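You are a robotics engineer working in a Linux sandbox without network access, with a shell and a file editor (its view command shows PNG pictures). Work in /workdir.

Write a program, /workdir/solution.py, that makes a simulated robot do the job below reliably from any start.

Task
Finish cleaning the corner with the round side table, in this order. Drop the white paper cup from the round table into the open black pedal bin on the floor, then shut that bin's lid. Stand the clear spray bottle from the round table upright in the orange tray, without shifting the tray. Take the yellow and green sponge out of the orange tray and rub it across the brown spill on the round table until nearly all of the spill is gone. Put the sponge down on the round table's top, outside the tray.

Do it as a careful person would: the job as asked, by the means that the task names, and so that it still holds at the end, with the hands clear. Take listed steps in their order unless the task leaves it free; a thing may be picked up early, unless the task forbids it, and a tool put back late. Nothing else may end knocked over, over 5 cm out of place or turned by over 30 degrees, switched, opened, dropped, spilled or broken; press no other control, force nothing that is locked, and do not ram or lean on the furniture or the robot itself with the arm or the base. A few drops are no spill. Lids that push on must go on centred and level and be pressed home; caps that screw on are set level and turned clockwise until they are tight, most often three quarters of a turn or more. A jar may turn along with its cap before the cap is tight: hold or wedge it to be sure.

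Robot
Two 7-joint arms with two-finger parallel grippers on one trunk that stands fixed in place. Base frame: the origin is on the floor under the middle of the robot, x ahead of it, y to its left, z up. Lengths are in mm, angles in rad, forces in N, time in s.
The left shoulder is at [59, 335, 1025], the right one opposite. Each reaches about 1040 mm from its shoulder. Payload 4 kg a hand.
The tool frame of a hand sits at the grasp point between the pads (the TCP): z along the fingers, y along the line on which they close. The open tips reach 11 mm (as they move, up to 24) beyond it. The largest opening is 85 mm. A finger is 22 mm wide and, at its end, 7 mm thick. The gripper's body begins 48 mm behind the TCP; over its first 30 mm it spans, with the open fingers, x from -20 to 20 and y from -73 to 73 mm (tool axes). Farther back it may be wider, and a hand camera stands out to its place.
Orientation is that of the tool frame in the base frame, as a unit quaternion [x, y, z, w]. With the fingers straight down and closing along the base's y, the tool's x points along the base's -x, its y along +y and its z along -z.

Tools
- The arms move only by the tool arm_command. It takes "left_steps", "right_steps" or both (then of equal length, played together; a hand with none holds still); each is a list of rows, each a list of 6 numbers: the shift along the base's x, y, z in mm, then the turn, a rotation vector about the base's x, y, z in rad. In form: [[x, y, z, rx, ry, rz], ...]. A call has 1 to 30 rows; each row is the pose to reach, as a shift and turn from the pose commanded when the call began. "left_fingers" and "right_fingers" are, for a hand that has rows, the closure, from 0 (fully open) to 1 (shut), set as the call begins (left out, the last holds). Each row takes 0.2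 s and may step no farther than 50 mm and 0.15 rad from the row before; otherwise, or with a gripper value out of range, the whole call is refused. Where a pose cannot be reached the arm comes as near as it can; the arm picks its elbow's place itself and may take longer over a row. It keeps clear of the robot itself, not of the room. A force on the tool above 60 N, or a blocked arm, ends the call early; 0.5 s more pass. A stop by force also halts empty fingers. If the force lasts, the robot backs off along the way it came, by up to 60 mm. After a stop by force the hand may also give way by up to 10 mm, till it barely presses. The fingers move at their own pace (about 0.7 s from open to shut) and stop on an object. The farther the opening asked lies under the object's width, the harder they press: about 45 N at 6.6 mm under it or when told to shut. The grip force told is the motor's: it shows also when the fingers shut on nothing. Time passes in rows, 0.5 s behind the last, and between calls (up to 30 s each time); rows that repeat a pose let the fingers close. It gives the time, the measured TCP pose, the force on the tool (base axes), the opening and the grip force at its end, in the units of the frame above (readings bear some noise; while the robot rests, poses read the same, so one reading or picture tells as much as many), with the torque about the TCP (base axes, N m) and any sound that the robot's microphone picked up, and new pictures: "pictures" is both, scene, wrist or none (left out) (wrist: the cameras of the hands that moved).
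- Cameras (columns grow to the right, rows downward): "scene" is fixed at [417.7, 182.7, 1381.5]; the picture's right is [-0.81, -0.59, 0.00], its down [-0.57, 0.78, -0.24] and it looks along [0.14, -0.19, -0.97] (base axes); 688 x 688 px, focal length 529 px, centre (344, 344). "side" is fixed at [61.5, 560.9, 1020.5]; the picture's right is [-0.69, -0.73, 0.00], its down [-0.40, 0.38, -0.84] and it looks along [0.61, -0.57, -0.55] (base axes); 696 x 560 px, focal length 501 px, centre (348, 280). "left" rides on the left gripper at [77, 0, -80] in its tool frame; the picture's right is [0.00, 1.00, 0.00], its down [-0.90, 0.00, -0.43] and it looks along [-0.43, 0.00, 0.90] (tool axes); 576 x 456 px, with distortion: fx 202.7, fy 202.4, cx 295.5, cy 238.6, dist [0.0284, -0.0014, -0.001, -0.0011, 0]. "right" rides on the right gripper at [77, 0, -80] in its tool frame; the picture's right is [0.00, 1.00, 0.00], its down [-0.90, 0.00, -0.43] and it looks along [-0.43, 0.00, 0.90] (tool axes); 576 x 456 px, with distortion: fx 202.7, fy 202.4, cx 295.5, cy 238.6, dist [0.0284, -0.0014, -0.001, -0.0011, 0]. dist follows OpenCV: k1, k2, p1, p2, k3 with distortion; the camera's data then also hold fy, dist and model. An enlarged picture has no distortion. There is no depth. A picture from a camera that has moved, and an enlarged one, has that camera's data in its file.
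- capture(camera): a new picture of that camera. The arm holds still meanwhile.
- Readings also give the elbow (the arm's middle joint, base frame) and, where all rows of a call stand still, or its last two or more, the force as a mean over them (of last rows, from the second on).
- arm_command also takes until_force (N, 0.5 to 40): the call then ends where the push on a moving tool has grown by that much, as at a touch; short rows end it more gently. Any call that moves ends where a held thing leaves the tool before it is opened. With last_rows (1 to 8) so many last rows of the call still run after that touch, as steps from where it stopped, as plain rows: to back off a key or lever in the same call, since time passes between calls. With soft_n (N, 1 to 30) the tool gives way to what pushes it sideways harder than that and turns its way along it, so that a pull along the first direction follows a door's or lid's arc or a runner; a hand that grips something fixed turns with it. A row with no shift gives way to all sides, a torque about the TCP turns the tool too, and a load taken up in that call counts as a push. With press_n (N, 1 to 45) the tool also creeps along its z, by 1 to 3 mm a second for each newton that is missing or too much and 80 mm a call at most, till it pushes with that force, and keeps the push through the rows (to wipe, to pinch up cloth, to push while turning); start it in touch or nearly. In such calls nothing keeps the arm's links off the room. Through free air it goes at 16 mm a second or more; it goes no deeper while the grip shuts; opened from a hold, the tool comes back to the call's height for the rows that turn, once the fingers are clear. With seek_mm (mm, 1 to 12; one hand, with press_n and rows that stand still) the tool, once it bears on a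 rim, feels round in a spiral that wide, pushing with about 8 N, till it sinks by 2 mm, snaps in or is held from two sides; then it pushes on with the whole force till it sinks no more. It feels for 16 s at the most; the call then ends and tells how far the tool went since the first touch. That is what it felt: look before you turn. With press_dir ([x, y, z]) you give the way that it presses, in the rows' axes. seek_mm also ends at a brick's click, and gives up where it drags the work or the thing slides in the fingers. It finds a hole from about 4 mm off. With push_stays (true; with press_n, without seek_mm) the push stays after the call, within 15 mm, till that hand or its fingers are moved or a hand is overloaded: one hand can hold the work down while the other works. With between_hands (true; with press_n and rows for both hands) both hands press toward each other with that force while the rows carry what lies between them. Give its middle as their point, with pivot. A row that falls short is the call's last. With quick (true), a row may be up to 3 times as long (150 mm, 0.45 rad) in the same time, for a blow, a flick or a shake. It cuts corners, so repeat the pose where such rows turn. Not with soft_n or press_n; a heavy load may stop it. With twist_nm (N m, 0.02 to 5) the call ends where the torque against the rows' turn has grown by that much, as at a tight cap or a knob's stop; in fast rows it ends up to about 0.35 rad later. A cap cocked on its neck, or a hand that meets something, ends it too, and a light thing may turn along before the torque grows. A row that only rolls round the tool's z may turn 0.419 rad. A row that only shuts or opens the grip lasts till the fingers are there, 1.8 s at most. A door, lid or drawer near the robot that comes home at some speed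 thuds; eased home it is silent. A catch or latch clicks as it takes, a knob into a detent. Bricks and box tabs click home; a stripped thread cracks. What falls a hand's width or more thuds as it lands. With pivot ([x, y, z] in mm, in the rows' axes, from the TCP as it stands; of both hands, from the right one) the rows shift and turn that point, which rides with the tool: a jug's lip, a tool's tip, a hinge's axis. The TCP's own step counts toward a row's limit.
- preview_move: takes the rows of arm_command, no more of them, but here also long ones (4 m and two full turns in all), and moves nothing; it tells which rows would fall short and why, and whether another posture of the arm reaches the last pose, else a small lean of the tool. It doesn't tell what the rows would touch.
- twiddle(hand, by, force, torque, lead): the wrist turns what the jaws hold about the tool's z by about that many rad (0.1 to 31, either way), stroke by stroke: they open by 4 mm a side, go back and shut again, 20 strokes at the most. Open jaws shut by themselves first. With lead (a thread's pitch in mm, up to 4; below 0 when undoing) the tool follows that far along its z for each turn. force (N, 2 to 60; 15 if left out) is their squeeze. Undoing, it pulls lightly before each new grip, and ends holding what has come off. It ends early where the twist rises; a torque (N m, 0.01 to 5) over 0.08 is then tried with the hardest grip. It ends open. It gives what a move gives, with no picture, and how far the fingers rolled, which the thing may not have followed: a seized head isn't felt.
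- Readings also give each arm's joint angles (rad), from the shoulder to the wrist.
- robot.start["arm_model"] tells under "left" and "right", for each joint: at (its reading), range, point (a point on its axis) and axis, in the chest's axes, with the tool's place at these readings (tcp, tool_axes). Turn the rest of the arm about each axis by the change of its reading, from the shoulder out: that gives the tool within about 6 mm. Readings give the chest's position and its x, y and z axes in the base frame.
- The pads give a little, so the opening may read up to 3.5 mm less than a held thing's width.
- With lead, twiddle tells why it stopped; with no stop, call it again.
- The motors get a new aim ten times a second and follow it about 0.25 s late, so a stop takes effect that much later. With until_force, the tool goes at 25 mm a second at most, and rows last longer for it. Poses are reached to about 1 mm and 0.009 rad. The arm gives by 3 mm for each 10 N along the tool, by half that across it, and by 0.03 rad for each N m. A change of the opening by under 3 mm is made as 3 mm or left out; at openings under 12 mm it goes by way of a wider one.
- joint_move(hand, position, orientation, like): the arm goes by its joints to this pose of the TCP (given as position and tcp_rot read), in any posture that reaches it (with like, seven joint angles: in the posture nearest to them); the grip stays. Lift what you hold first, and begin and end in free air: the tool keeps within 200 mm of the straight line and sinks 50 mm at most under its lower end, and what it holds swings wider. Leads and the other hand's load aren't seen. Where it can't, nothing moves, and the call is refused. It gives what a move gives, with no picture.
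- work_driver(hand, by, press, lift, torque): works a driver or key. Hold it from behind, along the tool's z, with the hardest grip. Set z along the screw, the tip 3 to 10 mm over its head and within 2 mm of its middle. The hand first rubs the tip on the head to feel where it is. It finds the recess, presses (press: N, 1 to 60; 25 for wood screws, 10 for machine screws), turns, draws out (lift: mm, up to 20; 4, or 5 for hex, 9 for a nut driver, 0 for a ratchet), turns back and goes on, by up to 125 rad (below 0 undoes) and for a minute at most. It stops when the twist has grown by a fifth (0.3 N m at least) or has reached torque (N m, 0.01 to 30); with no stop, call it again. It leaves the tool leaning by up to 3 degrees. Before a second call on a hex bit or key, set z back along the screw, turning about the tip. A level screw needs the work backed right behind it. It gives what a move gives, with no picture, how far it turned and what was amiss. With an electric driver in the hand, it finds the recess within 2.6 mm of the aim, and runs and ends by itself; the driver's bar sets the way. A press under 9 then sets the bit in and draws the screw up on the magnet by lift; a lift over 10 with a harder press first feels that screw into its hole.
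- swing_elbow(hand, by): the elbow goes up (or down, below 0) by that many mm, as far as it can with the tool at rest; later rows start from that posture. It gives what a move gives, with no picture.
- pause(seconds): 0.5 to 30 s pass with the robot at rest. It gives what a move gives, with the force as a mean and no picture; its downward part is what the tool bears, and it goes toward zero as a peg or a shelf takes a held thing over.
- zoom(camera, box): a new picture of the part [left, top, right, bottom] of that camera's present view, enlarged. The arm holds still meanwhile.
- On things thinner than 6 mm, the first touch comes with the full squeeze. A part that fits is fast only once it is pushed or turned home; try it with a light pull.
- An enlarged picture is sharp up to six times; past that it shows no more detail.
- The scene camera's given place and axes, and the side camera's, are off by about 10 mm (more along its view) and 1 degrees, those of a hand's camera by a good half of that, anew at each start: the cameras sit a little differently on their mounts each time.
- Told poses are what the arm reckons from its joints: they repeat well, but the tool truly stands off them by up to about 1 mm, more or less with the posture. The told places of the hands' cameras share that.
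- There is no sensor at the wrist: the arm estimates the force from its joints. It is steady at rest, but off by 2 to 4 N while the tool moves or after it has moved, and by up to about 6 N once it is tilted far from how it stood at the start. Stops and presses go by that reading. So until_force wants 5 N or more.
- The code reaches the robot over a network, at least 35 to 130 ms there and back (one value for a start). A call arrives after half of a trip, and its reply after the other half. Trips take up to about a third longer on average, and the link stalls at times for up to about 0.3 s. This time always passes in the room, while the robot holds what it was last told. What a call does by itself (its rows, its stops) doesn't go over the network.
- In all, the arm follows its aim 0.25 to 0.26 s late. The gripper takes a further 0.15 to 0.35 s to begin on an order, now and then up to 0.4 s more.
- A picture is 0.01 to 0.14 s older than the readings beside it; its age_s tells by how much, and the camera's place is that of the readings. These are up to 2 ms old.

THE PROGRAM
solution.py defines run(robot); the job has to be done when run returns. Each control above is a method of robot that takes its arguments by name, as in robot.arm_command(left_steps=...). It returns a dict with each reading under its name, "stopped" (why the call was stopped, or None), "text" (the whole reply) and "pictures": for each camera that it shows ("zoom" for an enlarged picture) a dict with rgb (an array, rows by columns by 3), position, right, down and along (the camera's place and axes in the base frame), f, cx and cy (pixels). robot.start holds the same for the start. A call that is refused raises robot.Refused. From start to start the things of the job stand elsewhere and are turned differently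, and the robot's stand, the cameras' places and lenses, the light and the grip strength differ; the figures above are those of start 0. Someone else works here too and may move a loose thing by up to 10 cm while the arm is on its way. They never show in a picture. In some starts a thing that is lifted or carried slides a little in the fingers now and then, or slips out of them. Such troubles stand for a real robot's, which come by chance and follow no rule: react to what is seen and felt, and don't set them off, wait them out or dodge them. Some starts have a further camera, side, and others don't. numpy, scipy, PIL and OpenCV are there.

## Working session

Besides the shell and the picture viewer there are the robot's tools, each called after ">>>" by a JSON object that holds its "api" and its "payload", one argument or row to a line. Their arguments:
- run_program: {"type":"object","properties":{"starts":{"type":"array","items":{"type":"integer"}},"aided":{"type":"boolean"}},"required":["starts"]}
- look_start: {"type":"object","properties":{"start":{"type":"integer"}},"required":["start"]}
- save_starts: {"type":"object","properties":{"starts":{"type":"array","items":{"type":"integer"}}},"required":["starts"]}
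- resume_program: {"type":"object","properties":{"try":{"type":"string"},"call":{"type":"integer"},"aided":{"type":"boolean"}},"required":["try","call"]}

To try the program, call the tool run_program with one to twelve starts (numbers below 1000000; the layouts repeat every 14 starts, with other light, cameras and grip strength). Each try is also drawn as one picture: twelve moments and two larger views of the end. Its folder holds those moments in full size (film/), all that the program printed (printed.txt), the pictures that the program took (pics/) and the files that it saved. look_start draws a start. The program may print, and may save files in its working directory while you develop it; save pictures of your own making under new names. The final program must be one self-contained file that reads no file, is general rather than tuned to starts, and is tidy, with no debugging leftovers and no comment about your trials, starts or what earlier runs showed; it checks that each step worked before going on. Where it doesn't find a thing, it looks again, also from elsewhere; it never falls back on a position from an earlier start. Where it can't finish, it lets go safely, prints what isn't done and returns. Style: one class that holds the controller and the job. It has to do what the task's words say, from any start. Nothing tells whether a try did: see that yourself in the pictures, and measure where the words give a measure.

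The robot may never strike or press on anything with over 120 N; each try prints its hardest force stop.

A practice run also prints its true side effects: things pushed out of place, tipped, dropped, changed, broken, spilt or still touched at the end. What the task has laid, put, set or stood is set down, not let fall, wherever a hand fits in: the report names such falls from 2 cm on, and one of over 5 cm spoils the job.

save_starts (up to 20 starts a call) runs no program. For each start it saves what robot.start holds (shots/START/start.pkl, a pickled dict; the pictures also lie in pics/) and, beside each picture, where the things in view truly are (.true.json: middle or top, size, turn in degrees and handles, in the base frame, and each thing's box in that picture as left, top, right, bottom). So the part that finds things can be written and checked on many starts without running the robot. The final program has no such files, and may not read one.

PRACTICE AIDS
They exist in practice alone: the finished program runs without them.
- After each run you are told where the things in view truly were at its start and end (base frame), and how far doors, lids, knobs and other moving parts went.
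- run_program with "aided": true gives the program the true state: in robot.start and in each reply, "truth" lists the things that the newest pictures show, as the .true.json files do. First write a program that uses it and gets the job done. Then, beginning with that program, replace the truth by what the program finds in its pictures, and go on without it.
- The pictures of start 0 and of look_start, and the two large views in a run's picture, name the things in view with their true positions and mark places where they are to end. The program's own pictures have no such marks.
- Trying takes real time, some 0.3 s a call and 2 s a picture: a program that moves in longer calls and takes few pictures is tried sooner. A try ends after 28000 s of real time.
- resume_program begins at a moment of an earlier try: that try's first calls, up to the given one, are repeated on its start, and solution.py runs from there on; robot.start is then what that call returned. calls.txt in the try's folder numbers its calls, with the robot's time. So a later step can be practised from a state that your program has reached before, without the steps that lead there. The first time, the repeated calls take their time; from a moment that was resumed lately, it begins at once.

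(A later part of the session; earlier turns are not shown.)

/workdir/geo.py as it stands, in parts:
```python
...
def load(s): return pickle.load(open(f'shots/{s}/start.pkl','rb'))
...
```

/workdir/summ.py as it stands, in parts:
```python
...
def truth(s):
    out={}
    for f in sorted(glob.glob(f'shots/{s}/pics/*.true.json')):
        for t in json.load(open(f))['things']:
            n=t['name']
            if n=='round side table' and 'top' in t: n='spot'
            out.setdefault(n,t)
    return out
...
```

```bash
cd /workdir && cat src/dev_truth.py && cat geo.py && cat exp_lib.py && cat mont.py summ.py
```

```text
def log(*a):
    with open('dev.txt','a') as f: print(*a,file=f)
class Dev(CornerCleaner):
    T={}
    def command(self, hand, rows, **options):
        ok=super().command(hand, rows, **options); o=self.state
        extra=[l[:150] for l in o['text'].split('\n') if not l.startswith(('left_','right_','chest','clock','left joints','right joints'))]
        import inspect
        who=[f.function for f in inspect.stack()[1:5] if f.function not in('follow','work','run')][:2]
        log(hand[0],o['clock'],len(rows),'/'.join(who),np.round(o[hand+'_position']).astype(int),np.round(o[hand+'_joint angles'],1),'F',o[hand+'_wrist_force'],'w',o[hand+'_grip_width'],o[hand+'_grasp_force'],extra or '')
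        return ok
    def raise_elbow(self,hand):
        a=self.state; super().raise_elbow(hand)
        if a is not self.state: log('   elbow',a[hand+'_elbow'],self.state[hand+'_elbow'],np.round(self.state[hand+'_joint angles'],1),self.state['clock'],self.state[hand+'_position'])
    def travel(self,hand,goal,step=35.):
        ok=super().travel(hand,goal,step)
        if not ok: log('TRAVEL FAILED',hand,goal[0])
        return ok
    def peek(self,cam):
        import json
        o=self.robot.capture(camera=cam); self.n=getattr(self,'n',0)+1
        for t in o['truth']:
            n=t['name']
            if n=='round side table' and 'top' in t: n='spot'
            old=self.T.get(n)
            if old and 'centre' in t and n in('used paper cup','spray bottle','sponge','plastic tray','inner pail') and np.linalg.norm(np.array(t['centre'])-old['centre'])>4: log('   MOVED',n,old['centre'],t['centre'],t.get('yaw'),t.get('tilt'))
            self.T[n]=t
        import inspect
        with open('log.jsonl','a') as f: f.write(json.dumps({'cam':cam,'who':inspect.stack()[1].function,'pos':o['pictures'][cam]['position'].tolist(),'age':o['pictures'][cam]['age_s'],'T':self.T,'state':{k:v for k,v in self.state.items() if k.startswith(('left_','right_'))}})+'\n')
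    def survey(self):
        for t in self.robot.start['truth']: self.T[t['name'] if not(t['name']=='round side table' and 'top' in t) else 'spot']=t
        self.peek('scene'); T=self.T
        self.table=np.array(T['spot']['top'])+[138,53,0]
        self.desk=(self.table+47*heading(-45)+239*UP,heading(-45))
        self.bin=(np.r_[T['inner pail']['centre'][:2],312.],48.,98.)
        self.find_tray_and_sponge(0); self.find_bottle(0); self.find_cup(0)
        radial=bearing(self.table-self.arms['right'][0])
        for off,az,tilt,dist,z in ((-10,30,45,330,800),(15,5,60,390,730),(40,-30,35,290,830)):
            self.travel('right',(np.r_[(self.table-dist*heading(radial-off))[:2],z],hand_axes(az,tilt))); self.peek('right')
    def find_tray_and_sponge(self,cam='scene'):
        if cam: self.peek(cam)
        t=self.T['orange tray']; self.tray=(np.array(t['top'])-3*UP,t['yaw']); return self.find_sponge(0)
    def find_sponge(self,cam='scene'):
        if cam: self.peek(cam)
        t=self.T['sponge']; c=np.array(t['corners']); e=max((c[1]-c[0],c[2]-c[1]),key=lambda v:np.linalg.norm(v[:2]))
        self.sponge=(np.array(t['centre']),bearing(e)); return True
    def find_bottle(self,cam='scene'):
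        if cam: self.peek(cam)
        t=self.T['spray bottle']; self.bottle=(np.array(t['centre'])-72.5*UP,UP)
        if t['tilt']>10: log('BOTTLE DOWN',t); return False
        return True
    def find_cup(self,cam='scene'):
        if cam: self.peek(cam)
        t=self.T['used paper cup']; self.cup=(np.array(t['centre'])-35*UP,UP)
        if t['tilt']>10 or t['centre'][2]<500: log('CUP DOWN',t); self.cup=None; return False
        return True
    def cup_in_bin(self,cam='scene'):
        self.peek(cam); return True
    def find_spill(self):
        self.peek('scene'); o=np.array(self.T['spot']['top'])
        return np.array([o+a*heading(-45)+b*heading(45) for a in range(-72,73,4) for b in range(-56,57,4) if (a/72)**2+(b/56)**2<1])

def run(robot):
    c=Dev(robot); c.work(); c.peek('scene')
import numpy as np, pickle, json, cv2
from PIL import Image
def load(s): return pickle.load(open(f'shots/{s}/start.pkl','rb'))
def loadpic(f):
    p=json.load(open(f.replace('.png','.json')))
    for k in ('position','right','down','along','dist'):
        if k in p: p[k]=np.array(p[k],float)
    p['rgb']=np.array(Image.open(f).convert('RGB')); return p
def proj(p,X):
    d=np.asarray(X,float)-p['position']; z=d@p['along']; x=d@p['right']/z; y=d@p['down']/z
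    if 'dist' in p:
        k1,k2,p1,p2,k3=p['dist']; r2=x*x+y*y; k=1+k1*r2+k2*r2**2+k3*r2**3
        x,y=x*k+2*p1*x*y+p2*(r2+2*x*x), y*k+p1*(r2+2*y*y)+2*p2*x*y
    return np.stack([p['cx']+p['f']*x,p['cy']+p.get('fy',p['f'])*y],-1)
def ray(p,uv):
    uv=np.asarray(uv,float); x=(uv[...,0]-p['cx'])/p['f']; y=(uv[...,1]-p['cy'])/p.get('fy',p['f'])
    if 'dist' in p:
        k1,k2,p1,p2,k3=p['dist']; x0,y0=x,y
        for _ in range(8):
            r2=x*x+y*y; k=1+k1*r2+k2*r2**2+k3*r2**3
            x,y=(x0-2*p1*x*y-p2*(r2+2*x*x))/k,(y0-p1*(r2+2*y*y)-2*p2*x*y)/k
    d=x[...,None]*p['right']+y[...,None]*p['down']+p['along']
    return d/np.linalg.norm(d,axis=-1,keepdims=True)
def onz(p,uv,z):
    d=ray(p,uv); return p['position']+d*((z-p['position'][2])/d[...,2])[...,None]
def tri(obs):
    A=np.zeros((3,3));b=np.zeros(3)
    for o,d in obs:
        M=np.eye(3)-np.outer(d,d);A+=M;b+=M@o
    X=np.linalg.solve(A,b)
    return X,[float(np.linalg.norm(np.cross(X-o,d))) for o,d in obs]
import numpy as np
from scipy.spatial.transform import Rotation as Rot
def proj(p,X):
    d=np.array(X,float)-p['position']; z=d@p['along']
    return p['cx']+p['f']*(d@p['right'])/z, p['cy']+p['f']*(d@p['down'])/z, z
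def tool(az,tilt,flip=False):
    R=Rot.from_euler('z',az,degrees=True)*Rot.from_euler('y',-tilt,degrees=True)*Rot.from_quat([0,1,0,0])
    return R*Rot.from_euler('z',180,degrees=True) if flip else R
def dirv(a): return np.array([np.cos(np.radians(a)),np.sin(np.radians(a)),0])
Z=np.array([0,0,1.])
class C:
    def __init__(s,r):
        s.r=r; s.o=r.start; s.T={}; s.upd(s.o); s.cams=dict(r.start['pictures'])
    def upd(s,o):
        for t in o.get('truth',[]):
            n=t['name']
            if n=='round side table' and 'top' in t: n='spot'
            s.T[n]=t
    def pose(s,h): return np.array(s.o[h+'_position']),Rot.from_quat(s.o[h+'_tcp_rot'])
    def cmd(s,h,rows,**k):
        s.o=s.r.arm_command(**{h+'_steps':rows},**k); s.upd(s.o); s.say(h)
    def say(s,h):
        o=s.o; print(h[0],o['clock'],o['stopped'] or '',np.round(o[h+'_position']).astype(int),np.round(o[h+'_joint angles'],1),'F',o[h+'_wrist_force'],'w',o[h+'_grip_width'],o[h+'_grasp_force'],[l for l in o['text'].split('\n') if not l.startswith(('left_','right_','chest','clock','left joints','right joints','stopped'))])
    def path(s,h,poses,step=40,**k):
        p0,R0=s.pose(h); rows=[]; a,A=p0,R0
        for p,R in poses:
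            d=np.array(p)-a; w=(R*A.inv()).as_rotvec()
            n=int(max(np.linalg.norm(d)/step,np.linalg.norm(w)/.13))+1
            for i in range(n):
                t=(i+1)/n; rows.append(np.r_[a+d*t-p0,(Rot.from_rotvec(w*t)*A*R0.inv()).as_rotvec()].tolist())
            a,A=np.array(p),R
        s.cmd(h,rows,**k)
    def move(s,h,p,R=None,**k): s.path(h,[(p,R or s.pose(h)[1])],**k)
    def grip(s,h,w): s.cmd(h,[[0]*6],**{h+'_fingers':float(np.clip(1-w/85,0,1))})
    def cap(s,c):
        o=s.r.capture(camera=c); s.upd(o); s.cams[c]=o['pictures'][c]; return o
    def zoom(s,cam,X,r):
        if cam in('left','right'): s.cap(cam)
        p=s.cams[cam]; u,v,z=proj(p,X); h=r*p['f']/z; H,W=p['rgb'].shape[:2]
        try: s.upd(s.r.zoom(camera=cam,box=[max(0,int(u-h)),max(0,int(v-h)),min(W,int(u+h)),min(H,int(v+h))]))
        except s.r.Refused as e: print(e)
def fk(m,q):
    R=np.eye(3); t=np.zeros(3); pts=[]; axs=[]
    for a,p,qi,q0 in zip(m['axis'],m['point'],q,m['at']):
        a=np.array(a)/np.linalg.norm(a); p=np.array(p); pts.append(R@p+t); axs.append(R@a)
        Q=Rot.from_rotvec(a*(qi-q0)).as_matrix(); t=t+R@(p-Q@p); R=R@Q
    return R@m['tcp']+t+[0,0,1025],R@np.array(m['tool_axes']).T,np.array(pts)+[0,0,1025],np.array(axs)
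def ik(m,p,R,q,pref=None,n=60):
    q=np.array(q,float)
    for i in range(n):
        x,M,pts,ax=fk(m,q); e=np.r_[(p-x)/300,(R*Rot.from_matrix(M).inv()).as_rotvec()]
        J=np.vstack([np.cross(ax,x-pts).T/300,ax.T]); Ji=J.T@np.linalg.inv(J@J.T+1e-3*np.eye(6)); d=Ji@e
        if pref is not None and i<n-10: d+=.3*(np.eye(7)-Ji@J)@((pref-q)*[0,0,1,0,.5,0,0])
        q+=d*min(1,.3/max(abs(d).max(),1e-9))
    return q,np.linalg.norm(e)*300
PREF=np.array([0,1,0,1.7,0,0,0.])
def jm(c,h,p,R):
    q,e=ik(c.r.start['arm_model'][h],np.array(p,float),R,PREF,PREF); print('ik',np.round(q,2),e)
    c.o=c.r.joint_move(hand=h,position=list(map(float,p)),orientation=R.as_quat().tolist(),like=q.tolist()); c.say(h)
import sys
from PIL import Image, ImageDraw
def mont(out,files,cols=3,size=560,gamma=1.0):
    ims=[Image.open(f).convert('RGB') for f in files]
    for i,im in enumerate(ims):
        s=size/im.width; ims[i]=im.resize((size,int(im.height*s)),Image.LANCZOS)
        if gamma!=1: ims[i]=ims[i].point(lambda x:int(255*(x/255)**gamma))
    h=max(i.height for i in ims); rows=(len(ims)+cols-1)//cols
    W=Image.new('RGB',(size*min(cols,len(ims)),h*rows))
    for i,im in enumerate(ims):
        ImageDraw.Draw(im).text((3,3),'/'.join(files[i].split('/')[-3:])[-40:],fill=(255,255,0))
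        W.paste(im,(size*(i%cols),h*(i//cols)))
    W.save(out)
if __name__=='__main__':
    mont(sys.argv[1],sys.argv[5:],int(sys.argv[2]),int(sys.argv[3]),float(sys.argv[4]))
import pickle,json,sys,glob,numpy as np
def truth(s):
    out={}
    for f in sorted(glob.glob(f'shots/{s}/pics/*.true.json')):
        for t in json.load(open(f))['things']:
            n=t['name']
            if n=='round side table' and 'top' in t: n='spot'
            out.setdefault(n,t)
    return out
if __name__=='__main__':
  for s in map(int,sys.argv[1:]):
    d=pickle.load(open(f'shots/{s}/start.pkl','rb'))
    T=truth(s)
    print('==',s,list(d['pictures']),'L',d['left_position'],d['left_tcp_rot'],'R',d['right_position'],d['right_tcp_rot'],'chest',d['chest position'])
    p=d['pictures']['scene'];print('  scene',p['position'],p['along'],p['f'],p['rgb'].shape, 'hand f',d['pictures']['left']['f'],d['pictures']['left']['rgb'].shape)
    for n,t in T.items():
        print('   ',n,{k:v for k,v in t.items() if k not in('name','box','tilt','moves','shut_open')})
```

```bash
cd /workdir && python3 -c "
import pickle,numpy as np
d=pickle.load(open('shots/0/start.pkl','rb'))
print(d.keys())
import pprint
pprint.pprint(d['arm_model'],width=200,compact=True)
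print({k:(v if k!='rgb' else v.shape) for k,v in d['pictures']['left'].items()})
print({k:(v if k!='rgb' else v.shape) for k,v in d['pictures']['scene'].items()})
"; ls runs/008_start4 runs/008_start4/pics | head -80; cat runs/008_start4/dev.txt | cut -c1-200 | head -120
```

```text
dict_keys(['stopped', 'text', 'clock', 'left_position', 'left_tcp_rot', 'left_wrist_force', 'left_torque', 'left_grip_width', 'left_grasp_force', 'left_joint angles', 'left_elbow', 'right_position', 'right_tcp_rot', 'right_wrist_force', 'right_torque', 'right_grip_width', 'right_grasp_force', 'right_joint angles', 'right_elbow', 'chest position', 'chest axes', 'pictures', 'arm_model'])
{'left': {'at': [-0.13003, 0.8423, -0.66811, 1.39679, 0.54821, 1.08996, 2.51397],
          'axis': [[0.0, 0.0, -1.0], [-0.1296, 0.9916, 0.0], [0.7398, 0.0967, 0.6658], [0.3072, 0.8318, -0.4622], [0.7176, -0.5215, -0.4615], [0.5879, 0.8089, 0.0002], [0.0009, -0.0004, -1.0]],
          'point': [[60.0, 330.0, -128.4], [59.3, 335.3, 0.0], [214.1, 362.0, 140.1], [367.8, 377.0, 283.1], [515.4, 263.0, 189.8], [591.4, 207.7, 140.9], [591.4, 207.4, -26.5]],
          'range': [[-3.05433, 3.05433], [-2.19911, 2.19911], [-3.05433, 3.05433], [0.03491, 2.53073], [-3.05433, 3.05433], [-2.04204, 2.04204], [-3.05433, 3.05433]],
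          'slides': [False, False, False, False, False, False, False],
          'tcp': [591.5, 207.4, -168.6],
          'tool_axes': [[-1.0, 0.0008, -0.0009], [0.0008, 1.0, -0.0004], [0.0009, -0.0004, -1.0]]},
 'right': {'at': [0.04538, 0.82764, -0.45169, 1.71636, 0.51103, 0.71716, 2.37941],
           'axis': [[0.0, 0.0, 1.0], [-0.0454, 0.999, 0.0], [-0.7356, -0.0334, -0.6766], [-0.3358, 0.8854, 0.3214], [-0.4754, -0.4539, 0.7536], [-0.6906, 0.7232, -0.0001], [-0.0001, 0.0, 1.0]],
           'point': [[60.0, -330.0, -128.4], [60.2, -335.4, 0.0], [215.3, -334.7, 142.3], [367.9, -322.0, 286.7], [464.9, -221.8, 131.7], [515.1, -173.6, 51.9], [515.0, -173.4, -115.6]],
           'range': [[-3.05433, 3.05433], [-2.19911, 2.19911], [-3.05433, 3.05433], [0.03491, 2.53073], [-3.05433, 3.05433], [-2.04204, 2.04204], [-3.05433, 3.05433]],
           'slides': [False, False, False, False, False, False, False],
           'tcp': [515.0, -173.4, -257.6],
           'tool_axes': [[-1.0, -0.0002, -0.0001], [-0.0002, 1.0, 0.0], [0.0001, 0.0, -1.0]]}}
{'position': array([513.9, 208.2, 935.7]), 'right': array([-8.0e-04,  1.0e+00, -2.8e-03]), 'down': array([0.9022, 0.0019, 0.4313]), 'along': array([ 0.4313, -0.0022, -0.9022]), 'f': 202.7, 'cx': 295.5, 'cy': 238.6, 'fy': 202.4, 'dist': array([ 0.0284, -0.0014, -0.001 , -0.0011,  0.    ]), 'model': 'radial', 'age_s': 0.039, 'rgb': (456, 576, 3)}
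{'position': array([ 417.7,  182.7, 1381.5]), 'right': array([-0.8082, -0.589 ,  0.    ]), 'down': array([-0.5716,  0.7844, -0.2407]), 'along': array([ 0.1418, -0.1946, -0.9706]), 'f': 529.0, 'cx': 344.0, 'cy': 344.0, 'age_s': 0.018, 'rgb': (688, 688, 3)}
runs/008_start4:
calls.txt
film
film.png
log.jsonl
pics
printed.txt
solution.py

runs/008_start4/pics:
000_left.json
000_left.png
000_right.json
000_right.png
000_scene.json
000_scene.png
000_side.json
000_side.png
007_scene.json
007_scene.png
010_right.json
010_right.png
014_right.json
014_right.png
017_right.json
017_right.png
021_right.json
021_right.png
022_scene.json
022_scene.png
025_right.json
025_right.png
027_right.json
027_right.png
029_right.json
029_right.png
039_right.json
039_right.png
064_scene.json
064_scene.png
065_scene.json
065_scene.png
069_right.json
069_right.png
071_right.json
071_right.png
073_right.json
073_right.png
080_right.json
080_right.png
085_right.json
085_right.png
090_scene.json
090_scene.png
091_scene.json
091_scene.png
094_left.json
094_left.png
096_left.json
096_left.png
099_left.json
099_left.png
109_left.json
109_left.png
115_right.json
115_right.png
117_right.json
117_right.png
119_right.json
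119_right.png
149_right.json
149_right.png
156_right.json
156_right.png
159_scene.json
159_scene.pngcat: runs/008_start4/dev.txt: No such file or directory
```

View /workdir/start0/pics/000_scene.png

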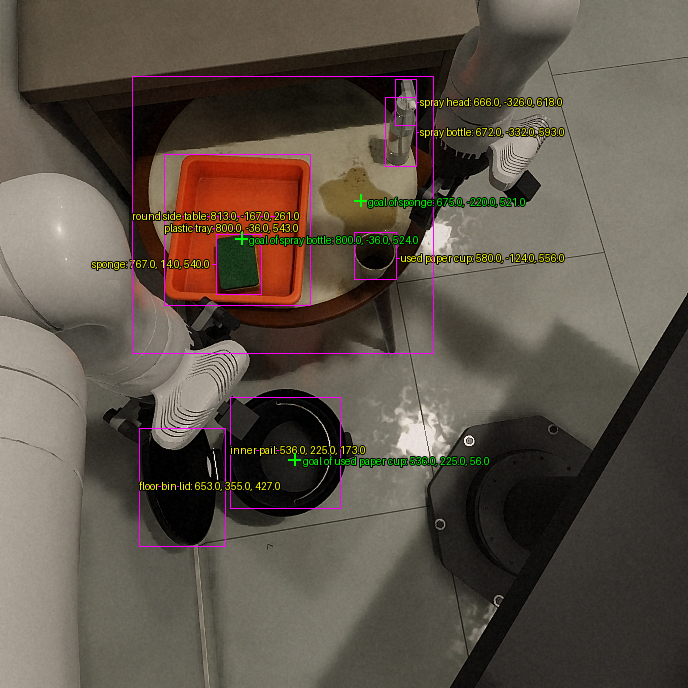

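```bash
cd /workdir && cat runs/009_start5/dev.txt | cut -c1-230 | head -110
```

```text
l 3.2 13 wake [370 400 840] [-0.8  0.5 -0.7  2.2  0.5  0.6  2.8] F [1.6, -0.3, -0.7] w 85.1 0.0 
r 13.7 8 wake [ 370 -400  840] [-0.8  0.5 -0.7  2.2  0.5  0.6  2.8] F [0.6, -1.1, -0.8] w 85.1 0.1 
r 27.1 14 travel/travel [ 468 -318  800] [-1.2  1.3 -1.2  2.5 -0.5 -0.7  1.7] F [0.5, 0.1, 0.3] w 85.1 0.1 
   elbow [209.0, -701.9, 1155.0] [271.2, -572.9, 1296.9] [-0.8  0.9 -0.6  2.5  0.4 -0.6  0.7] 30.2 [468.3, -318.5, 799.7]
TRAVEL FAILED right [ 388.22861358 -172.06766902  730.        ]
r 37.1 22 travel/travel [525 -60 830] [-1.9 -0.9 -2.4  1.7  0.1  0.5 -1.3] F [-0.7, 0.1, -1.8] w 85.1 0.1 
r 39.7 8 travel/travel [ 485 -177  683] [-2.4 -1.1 -2.5  2.3  0.6 -0.8 -0.7] F [0.5, 2.3, 0.3] w 85.1 0.0 
r 41.2 4 close_in/bin_the_cup [ 515 -167  631] [-2.4 -1.2 -2.6  2.2  0.5 -0.8 -0.8] F [0.1, 0.3, 0.3] w 85.1 0.0 
r 42.3 2 close_in/bin_the_cup [ 531 -162  602] [-2.5 -1.3 -2.6  2.1  0.5 -0.8 -0.8] F [0.9, 0.4, 0.9] w 85.1 0.0 
r 44.4 3 close_in/bin_the_cup [ 547 -155  571] [-2.5 -1.4 -2.6  2.   0.5 -0.8 -0.8] F [0.2, 0.2, -1.3] w 85.1 0.0 
r 45.8 1 grip/bin_the_cup [ 547 -155  572] [-2.5 -1.4 -2.6  2.   0.5 -0.8 -0.8] F [-0.1, -0.9, 1.8] w 55.1 3.0 
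r 46.8 2 bin_the_cup [ 547 -155  586] [-2.5 -1.3 -2.6  2.   0.5 -0.8 -0.8] F [0.3, 0.6, -0.8] w 55.1 3.1 
r 52.0 22 travel/travel [501 190 397] [-2.2 -1.7 -2.9  1.   0.7 -0.2 -0.9] F [-0.4, 0.2, -0.5] w 55.1 3.0 
r 53.4 1 grip/let_go [501 191 397] [-2.2 -1.7 -2.9  1.   0.7 -0.2 -0.9] F [0.5, 0.2, 0.9] w 84.7 0.0 ['heard: thud']
r 55.0 5 let_go/bin_the_cup [472 156 475] [-2.1 -1.5 -2.8  1.4  0.6 -0.4 -0.8] F [-0.5, 0.2, 0.5] w 84.7 0.1 
   MOVED used paper cup [547.0, -155.0, 556.0] [490.0, 148.0, 79.0] -155.0 83
r 63.1 30 travel/travel [ 369 -399  839] [-2.7 -0.5 -2.2  2.4  2.2 -0.6 -1.8] F [0.6, 0.4, 0.3] w 84.7 0.1 
l 72.5 1 grip/shut_the_lid [370 400 840] [-0.4  0.3 -0.2  2.4  0.   0.3  0.2] F [1.3, -0.3, 0.1] w 60.3 0.1 
l 76.1 14 travel/travel [610 311 641] [ 0.3  1.1  0.1  1.7  0.6  0.3 -0. ] F [1.6, 0.1, -0.7] w 60.3 0.1 
l 80.0 7 shut_the_lid [626 330 564] [ 0.2  1.3  0.2  1.5  0.6  0.2 -0. ] F [0.2, -0.2, -1.0] w 60.3 0.1 
l 86.6 22 shut_the_lid [429 110 376] [ 1.1  2.  -0.   0.8  1.1  1.2 -1.3] F [1.8, -1.5, -1.4] w 60.3 0.1 
l 89.2 10 shut_the_lid [394  71 396] [ 1.1  2.  -0.3  0.8  1.3  1.4 -1.3] F [2.0, -2.7, -1.4] w 60.3 0.1 ['heard: thud']
l 90.8 1 grip/shut_the_lid [394  71 396] [ 1.1  2.  -0.3  0.8  1.3  1.4 -1.3] F [1.8, -2.6, -1.5] w 0.0 32.2 
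l 93.6 10 travel/travel [461 145 391] [ 0.2  1.7 -0.3  1.6  2.3  0.5 -2.4] F [0.4, -1.3, 0.0] w 0.0 32.5 
l 95.4 6 lower/shut_the_lid [459 145 371] [ 0.2  1.7 -0.3  1.6  2.3  0.4 -2.4] F [1.0, -0.9, 0.5] w 0.0 29.9 ["stopped in row 4 (left hand): the force on the tool changed by as much as was asked; the commanded pose now lies on the
lid touch 35.30000000000001
l 96.2 1 shut_the_lid [461 145 391] [ 0.2  1.7 -0.3  1.6  2.3  0.5 -2.4] F [1.5, 0.0, -1.9] w 0.0 32.3 
l 102.2 23 travel/travel [370 400 840] [ 0.4  0.4  0.9  2.4  2.2 -0.5 -1.9] F [0.5, -0.2, 0.8] w 0.0 31.9 
l 111.8 1 grip/shut_the_lid [370 400 840] [-0.4  0.3 -0.2  2.4  0.1  0.3  0.2] F [0.8, -1.4, -0.1] w 85.1 0.1 
TRAVEL FAILED right [ 505.89127573 -333.1374724   623.71010072]
r 113.6 1 grip/let_go [ 370 -400  840] [-0.4  0.3 -0.2  2.4  0.1  0.3  0.2] F [-0.1, 0.2, -0.7] w 84.7 0.1 
r 116.1 5 let_go/stand_the_bottle [ 297 -400  851] [-1.2  0.3 -0.9  2.5  0.6  0.3 -0.3] F [1.7, -1.2, -0.7] w 84.7 0.2 ['right hand out of reach, approached as far as the arm can: row 5 (row 5: joint 4 at its end (1 is at the shou
r 119.4 12 travel/travel [ 371 -400  841] [-0.9  0.4 -0.8  2.4  0.8  0.4 -0.5] F [0.3, -1.0, 0.5] w 84.7 0.0 
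TRAVEL FAILED right [ 505.89127573 -333.1374724   623.71010072]
r 124.1 1 grip/let_go [ 370 -400  840] [-0.4  0.3 -0.2  2.4  0.1  0.3  0.2] F [-0.9, -0.7, -1.7] w 84.7 0.0 
r 126.8 5 let_go/stand_the_bottle [ 297 -400  851] [-1.2  0.3 -1.   2.5  0.7  0.3 -0.4] F [0.0, 0.5, -1.3] w 84.7 0.0 ['right hand out of reach, approached as far as the arm can: row 5 (row 5: joint 4 at its end (1 is at the shoul
r 130.1 12 travel/travel [ 369 -399  840] [-0.9  0.4 -0.8  2.4  0.8  0.4 -0.5] F [-1.4, 0.0, 1.4] w 84.7 0.0 
TRAVEL FAILED right [ 505.89127573 -333.1374724   623.71010072]
r 134.8 1 grip/let_go [ 370 -400  840] [-0.4  0.3 -0.2  2.4  0.1  0.3  0.2] F [0.1, -0.2, -0.3] w 84.7 0.1 
r 137.3 5 let_go/stand_the_bottle [ 297 -400  852] [-1.2  0.3 -1.   2.5  0.6  0.3 -0.3] F [0.7, -0.9, -0.7] w 84.7 0.1 ['right hand out of reach, approached as far as the arm can: row 5 (row 5: joint 4 at its end (1 is at the shou
r 140.6 12 travel/travel [ 370 -401  840] [-0.9  0.4 -0.8  2.4  0.8  0.4 -0.5] F [0.0, 0.5, -0.5] w 84.7 0.0 
TRAVEL FAILED right [ 505.89127573 -333.1374724   623.71010072]
r 145.2 1 grip/let_go [ 370 -400  840] [-0.5  0.3 -0.2  2.4  0.1  0.3  0.2] F [-0.2, -0.2, -0.5] w 84.7 0.1 
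r 147.6 5 let_go/stand_the_bottle [ 297 -401  851] [-1.2  0.3 -0.9  2.5  0.5  0.3 -0.2] F [-0.4, 0.1, -0.7] w 84.7 0.0 ['right hand out of reach, approached as far as the arm can: row 5 (row 5: joint 4 at its end (1 is at the shou
r 151.5 12 travel/travel [ 370 -400  840] [-2.8 -0.4 -2.2  2.4 -0.9  0.5  1.3] F [0.0, 1.1, 0.0] w 84.7 0.1 
l 162.8 17 travel/travel [708   1 685] [ 0.2  1.2 -0.3  1.3  0.3  0.2  0.3] F [1.0, -0.7, 0.6] w 85.1 0.1 
l 164.4 4 close_in/take_sponge [718  -6 625] [ 0.2  1.3 -0.3  1.2  0.3  0.2  0.3] F [1.0, 0.0, 0.3] w 85.1 0.1 
l 165.5 2 close_in/take_sponge [724 -13 591] [ 0.2  1.4 -0.3  1.1  0.3  0.2  0.3] F [0.8, -2.0, -0.3] w 85.1 0.0 
l 167.6 3 close_in/take_sponge [729 -18 556] [ 0.3  1.5 -0.3  1.   0.3  0.2  0.3] F [1.9, 0.1, -0.9] w 85.1 0.1 
l 169.2 1 grip/take_sponge [730 -18 560] [ 0.3  1.5 -0.3  1.   0.3  0.2  0.3] F [-0.5, -0.1, 3.2] w 44.0 6.0 
l 170.2 2 take_sponge/turn_sponge_for [728 -18 565] [ 0.3  1.5 -0.3  1.   0.3  0.2  0.3] F [2.3, -0.3, -1.1] w 43.7 4.8 
l 173.4 10 travel/travel [729 -38 568] [ 0.9  1.6  0.7  0.7 -0.3  0.7 -1.1] F [1.2, -0.8, -1.2] w 43.7 4.5 
l 174.7 2 lower/set_sponge_down [730 -38 561] [ 0.9  1.6  0.7  0.6 -0.3  0.7 -1.1] F [1.6, -0.5, 0.3] w 43.7 5.5 ["stopped in row 2 (left hand): the force on the tool changed by as much as was asked; the commanded pose now lies on
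l 176.7 1 grip/let_go [728 -38 560] [ 0.9  1.6  0.7  0.7 -0.3  0.7 -1.1] F [1.2, -1.3, -1.5] w 85.1 0.1 
l 178.4 5 let_go/set_sponge_down [710 -44 650] [ 0.9  1.4  0.7  0.9 -0.3  0.7 -1. ] F [1.5, -1.4, -1.0] w 85.1 0.1 
   MOVED sponge [732.0, -21.0, 540.0] [732.0, -36.0, 540.0] None None
l 183.9 19 travel/travel [371 400 840] [-0.3  0.3 -0.1  2.4 -0.   0.3  0.3] F [1.2, 0.9, 0.0] w 85.1 0.1 
r 188.0 16 travel/travel [700 -48 684] [ 0.5  1.1  0.   1.5  0.1  0.1 -0.2] F [1.6, 1.7, 0.2] w 84.7 0.0 
r 189.4 4 close_in/take_sponge [714 -43 626] [ 0.4  1.2  0.   1.4  0.1  0.  -0.2] F [0.7, 0.4, 0.1] w 84.7 0.1 
r 190.5 2 close_in/take_sponge [720 -41 590] [ 0.4  1.3  0.   1.3  0.1  0.  -0.2] F [1.0, 1.4, 0.0] w 84.7 0.1 
r 192.6 3 close_in/take_sponge [729 -37 557] [ 0.4  1.4  0.   1.2  0.1  0.  -0.2] F [0.2, 0.6, 0.0] w 84.7 0.0 
r 194.2 1 grip/take_sponge [729 -37 560] [ 0.4  1.4  0.   1.2  0.1  0.  -0.2] F [-1.0, 0.6, 3.7] w 43.7 5.9 
r 195.2 2 take_sponge/wipe_the_spill [728 -38 565] [ 0.4  1.4  0.   1.2  0.1  0.  -0.2] F [0.3, -0.5, -1.1] w 43.3 4.9 
r 199.8 17 travel/travel [ 619 -288  569] [ 0.3  1.3  0.2  1.8 -0.2 -0.4 -0.4] F [-0.1, 0.3, -0.2] w 43.3 5.3 
r 201.3 3 lower/rub [ 620 -288  558] [ 0.4  1.3  0.2  1.8 -0.2 -0.4 -0.4] F [0.9, -0.5, 2.6] w 43.7 6.2 ["stopped in row 3 (right hand): the force on the tool changed by as much as was asked; the commanded pose now lies on the row
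r 204.7 14 rub/wipe_the_spill [ 623 -282  552] [ 0.3  1.3  0.2  1.8 -0.2 -0.4 -0.4] F [2.4, 5.5, 6.4] w 44.0 7.0 
r 205.7 2 rub/wipe_the_spill [ 614 -294  563] [ 0.3  1.3  0.2  1.8 -0.2 -0.4 -0.4] F [-0.5, -0.2, -0.8] w 43.3 5.2 
r 208.4 9 travel/travel [ 448 -262  751] [ 0.6  0.8  0.3  2.5 -0.3 -0.5 -0.4] F [-0.3, 0.4, -1.7] w 43.3 4.6 
   MOVED sponge [732.0, -36.0, 540.0] [453.0, -264.0, 728.0] None None
r 212.0 13 travel/travel [ 665 -281  568] [ 0.5  1.3  0.4  1.6 -0.5 -0.1 -0.5] F [-0.4, -0.8, -1.3] w 43.3 4.9 
r 213.4 3 lower/rub [ 665 -280  559] [ 0.5  1.4  0.4  1.6 -0.5 -0.1 -0.5] F [0.1, -0.3, 1.4] w 43.7 5.5 ["stopped in row 3 (right hand): the force on the tool changed by as much as was asked; the commanded pose now lies on the row
r 215.2 6 rub/wipe_the_spill [ 668 -276  554] [ 0.5  1.4  0.4  1.6 -0.5 -0.1 -0.5] F [1.1, 4.0, 4.7] w 44.0 6.5 
r 216.2 2 rub/wipe_the_spill [ 661 -284  564] [ 0.5  1.3  0.4  1.6 -0.5 -0.1 -0.5] F [-0.1, 0.1, -0.9] w 43.3 5.4 
r 219.2 10 travel/travel [ 447 -263  752] [ 0.8  0.8  0.4  2.4 -0.6 -0.3 -0.5] F [-0.3, 0.9, -1.6] w 43.3 4.8 
r 222.4 11 travel/travel [ 592 -298  568] [ 0.2  1.3  0.2  2.   0.2 -0.6 -0.3] F [-0.5, 1.7, 0.0] w 43.3 5.3 
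r 223.9 3 lower/rub [ 592 -298  558] [ 0.2  1.3  0.2  1.9  0.2 -0.6 -0.3] F [-0.2, 1.8, 3.2] w 43.7 6.2 ["stopped in row 3 (right hand): the force on the tool changed by as much as was asked; the commanded pose now lies on the row
r 228.1 18 rub/wipe_the_spill [ 593 -294  551] [ 0.2  1.3  0.2  1.9  0.2 -0.6 -0.2] F [-1.8, 5.4, 7.1] w 44.0 8.1 
r 229.1 2 rub/wipe_the_spill [ 589 -304  563] [ 0.1  1.3  0.2  1.9  0.2 -0.6 -0.2] F [0.1, 0.4, -2.4] w 43.3 5.7 
r 231.3 7 travel/travel [ 645 -284  569] [ 0.6  1.4  0.5  1.6 -0.6 -0.  -0.6] F [-1.0, -0.6, -1.0] w 43.3 5.2 
r 232.8 3 lower/rub [ 646 -284  559] [ 0.6  1.4  0.5  1.6 -0.6 -0.  -0.6] F [-1.8, -0.3, 1.0] w 43.7 5.9 ["stopped in row 3 (right hand): the force on the tool changed by as much as was asked; the commanded pose now lies on the ro
r 234.2 4 rub/wipe_the_spill [ 649 -281  555] [ 0.6  1.4  0.5  1.6 -0.6 -0.  -0.6] F [1.8, 3.1, 4.3] w 43.7 6.9 
r 235.2 2 rub/wipe_the_spill [ 642 -288  565] [ 0.6  1.4  0.5  1.6 -0.6 -0.  -0.6] F [-0.9, 0.5, -1.1] w 43.3 5.4 
r 236.3 2 travel/travel [ 614 -285  569] [ 0.5  1.3  0.3  1.8 -0.5 -0.2 -0.5] F [-0.4, -0.4, -1.2] w 43.3 5.2 
r 237.9 3 lower/rub [ 614 -285  557] [ 0.5  1.3  0.3  1.7 -0.5 -0.2 -0.5] F [-1.1, 0.1, 2.5] w 43.7 6.6 ["stopped in row 3 (right hand): the force on the tool changed by as much as was asked; the commanded pose now lies on the row
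r 240.9 12 rub/wipe_the_spill [ 618 -280  552] [ 0.5  1.3  0.3  1.7 -0.5 -0.3 -0.5] F [2.8, 3.8, 6.1] w 44.0 7.6 
r 242.0 2 rub/wipe_the_spill [ 608 -291  563] [ 0.5  1.3  0.3  1.8 -0.5 -0.2 -0.5] F [-0.3, 0.3, -1.6] w 43.3 5.3 
r 243.2 2 travel/travel [ 638 -285  568] [ 0.6  1.3  0.5  1.6 -0.6 -0.  -0.6] F [-0.6, -0.5, -0.6] w 43.3 4.6 
r 244.7 3 lower/rub [ 639 -285  557] [ 0.6  1.4  0.5  1.6 -0.6 -0.  -0.6] F [-0.8, 0.2, 2.1] w 43.7 5.6 ["stopped in row 3 (right hand): the force on the tool changed by as much as was asked; the commanded pose now lies on the row
r 245.7 2 rub/wipe_the_spill [ 639 -285  555] [ 0.6  1.4  0.5  1.6 -0.6 -0.  -0.6] F [-0.5, -0.6, 4.4] w 43.7 7.0 
r 246.7 2 rub/wipe_the_spill [ 635 -287  566] [ 0.6  1.4  0.5  1.6 -0.6 -0.  -0.6] F [-0.6, 0.8, -1.5] w 43.3 5.2 
r 249.3 8 travel/travel [ 447 -263  752] [ 1.   0.8  0.6  2.3 -0.7 -0.1 -0.6] F [0.2, -1.2, -0.7] w 43.3 4.6 
r 252.4 11 travel/travel [ 635 -257  565] [ 0.2  1.3  0.1  1.8  0.2 -0.5 -0.3] F [-0.2, 1.3, 0.6] w 43.3 4.7 
r 253.8 2 lower/set_sponge_down [ 636 -257  557] [ 0.2  1.3  0.1  1.8  0.2 -0.5 -0.3] F [-1.2, 0.5, 2.8] w 43.7 5.8 ["stopped in row 2 (right hand): the force on the tool changed by as much as was asked; the commanded pose now lie
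r 255.2 1 grip/let_go [ 635 -257  556] [ 0.2  1.3  0.1  1.8  0.2 -0.5 -0.3] F [-0.1, 1.0, 0.5] w 85.1 0.0 
r 256.8 5 let_go/set_sponge_down [ 615 -259  646] [ 0.2  1.1  0.1  2.   0.2 -0.4 -0.3] F [-1.1, 1.4, 0.2] w 85.1 0.0 
   MOVED sponge [452.0, -266.0, 728.0] [638.0, -256.0, 537.0] None None
r 260.2 12 travel/travel [ 370 -400  840] [-0.6  0.3 -0.4  2.4  0.3  0.3 -0.1] F [0.8, 0.4, 0.0] w 85.1 0.1 
```

```bash
cd /workdir && python3 - <<'E'
from summ import truth
import numpy as np, pickle
for s in range(14):
    T=truth(s); d=pickle.load(open(f'shots/{s}/start.pkl','rb'))
    g=lambda n,k='centre': np.round(T[n][k]).astype(int).tolist() if n in T and k in T[n] else None
    print(s,'spot',g('spot','top'),'bottle',g('spray bottle'),'cup',g('used paper cup'),'tray',g('plastic tray'),'sponge',g('sponge'),'pail',g('inner pail'),'chest',d['chest position'])
E
```

```text
0 spot [675, -220, 521] bottle [672, -332, 593] cup [580, -124, 556] tray [800, -36, 543] sponge [767, 14, 540] pail [536, 225, 173] chest [-0.1, 0.0, 1024.9]
1 spot [675, -220, 521] bottle [672, -332, 593] cup [586, -142, 556] tray [800, -36, 543] sponge [767, 14, 540] pail [536, 225, 173] chest [-0.0, 0.2, 1024.8]
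2 spot [710, -185, 521] bottle [707, -297, 593] cup [772, -243, 556] tray [835, 0, 543] sponge [802, 50, 540] pail [571, 260, 173] chest [-0.1, 0.0, 1024.6]
3 spot [710, -185, 521] bottle [707, -297, 593] cup [625, -78, 556] tray [835, 0, 543] sponge [802, 50, 540] pail [571, 260, 173] chest [-0.0, -0.3, 1025.0]
4 spot [745, -220, 521] bottle [743, -332, 593] cup [653, -96, 556] tray None sponge [838, 15, 540] pail [607, 225, 173] chest [-0.1, 0.2, 1024.8]
5 spot [639, -256, 521] bottle [636, -368, 593] cup [547, -155, 556] tray [764, -71, 543] sponge [732, -21, 540] pail [501, 190, 173] chest [-0.1, -0.1, 1024.8]
6 spot [639, -185, 521] bottle [637, -297, 593] cup [559, -95, 556] tray [764, 0, 543] sponge [732, 50, 540] pail [501, 260, 173] chest [-0.0, 0.1, 1024.6]
7 spot [675, -291, 521] bottle [672, -403, 593] cup [589, -193, 556] tray [800, -106, 543] sponge [767, -56, 540] pail [536, 154, 173] chest [-0.0, -0.2, 1024.8]
8 spot [710, -185, 521] bottle [707, -297, 593] cup [619, -90, 556] tray [835, 0, 543] sponge [802, 50, 540] pail [571, 260, 173] chest [-0.2, -0.0, 1024.8]
9 spot [675, -220, 521] bottle [672, -332, 593] cup [571, -165, 556] tray [800, -36, 543] sponge [767, 14, 540] pail [536, 225, 173] chest [-0.1, 0.1, 1024.8]
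10 spot [639, -185, 521] bottle [637, -297, 593] cup [550, -114, 556] tray [764, 0, 543] sponge [732, 50, 540] pail [501, 260, 173] chest [0.1, -0.1, 1024.8]
11 spot [639, -256, 521] bottle [637, -367, 593] cup [547, -155, 556] tray [764, -71, 543] sponge [732, -21, 540] pail [501, 190, 173] chest [0.1, 0.1, 1024.7]
12 spot [675, -291, 521] bottle [672, -403, 593] cup [586, -189, 556] tray [800, -106, 543] sponge [767, -56, 540] pail [536, 154, 173] chest [-0.0, -0.0, 1024.8]
13 spot [710, -185, 521] bottle [707, -297, 593] cup [618, -61, 556] tray [835, 0, 543] sponge [802, 50, 540] pail [571, 260, 173] chest [0.0, -0.1, 1024.7]
```

```bash
cd /workdir && ls runs/009_start2/pics/*.png | xargs -n1 basename | tr '\n' ' '; python3 mont.py v/a.png 3 620 0.8 $(for s in 2 5 6 7 9 27; do ls runs/009_start$s/pics/*scene.png | sed -n 2p; done)
```

```text
000_left.png 000_right.png 000_scene.png 000_side.png 007_scene.png 010_right.png 019_right.png 023_right.png 024_scene.png 027_right.png 029_right.png 031_right.png 042_right.png 051_left.png 062_left.png 069_scene.png 070_scene.png 081_right.png 083_right.png 085_right.png 093_right.png 097_right.png 103_scene.png 104_scene.png 107_left.png 109_left.png 111_left.png 122_left.png 128_right.png 130_right.png 132_right.png 145_right.png 154_right.png 168_right.png 175_right.png 178_scene.png 
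```

View /workdir/v/a.png

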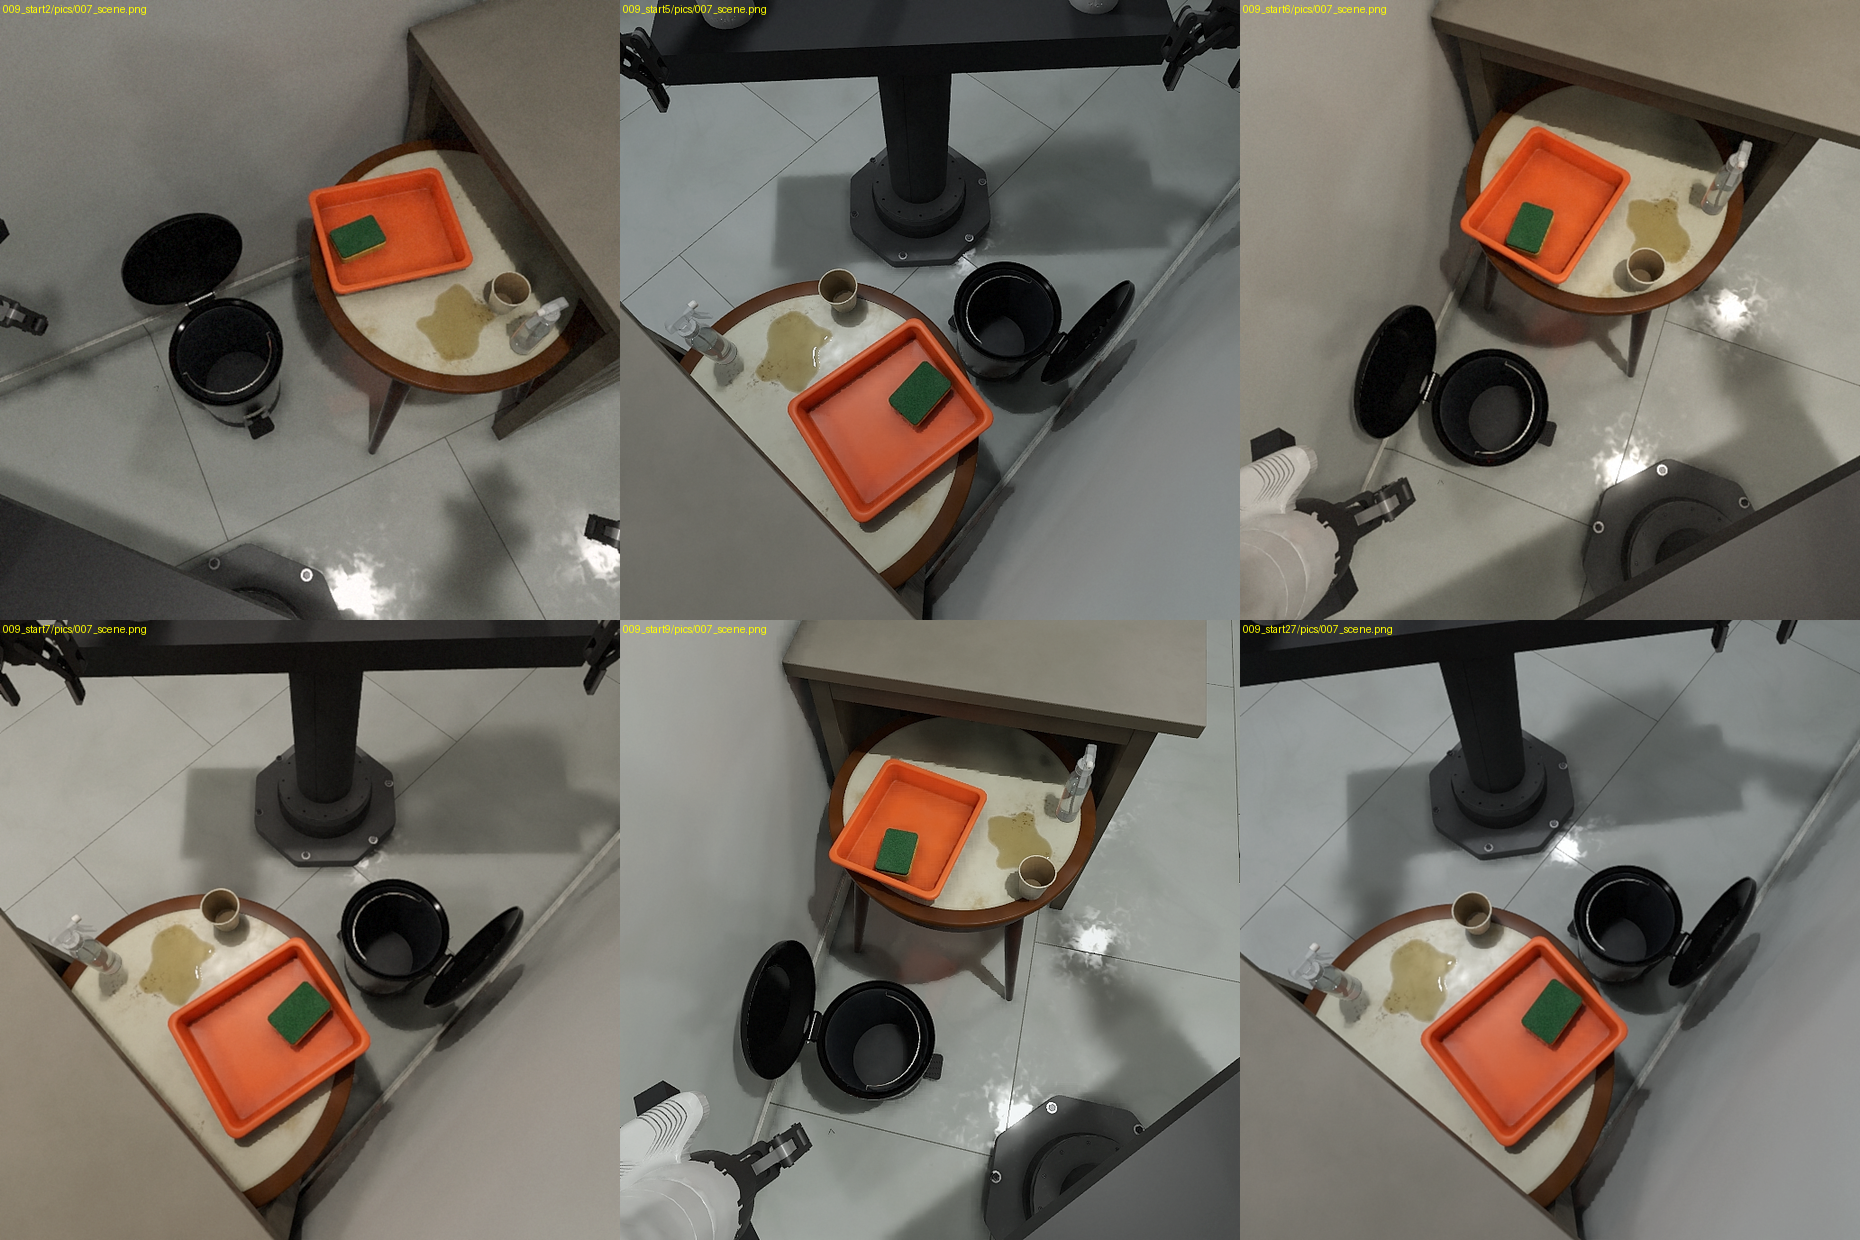

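```bash
cd /workdir && python3 mont.py v/a.png 4 480 0.8 runs/008_start4/pics/{010,014,017,021,025,029,039,069,073,080,085}_right.png runs/009_start2/pics/{051,062,107,111}_left.png runs/009_start2/pics/154_right.png
```

```text
(no output)
```

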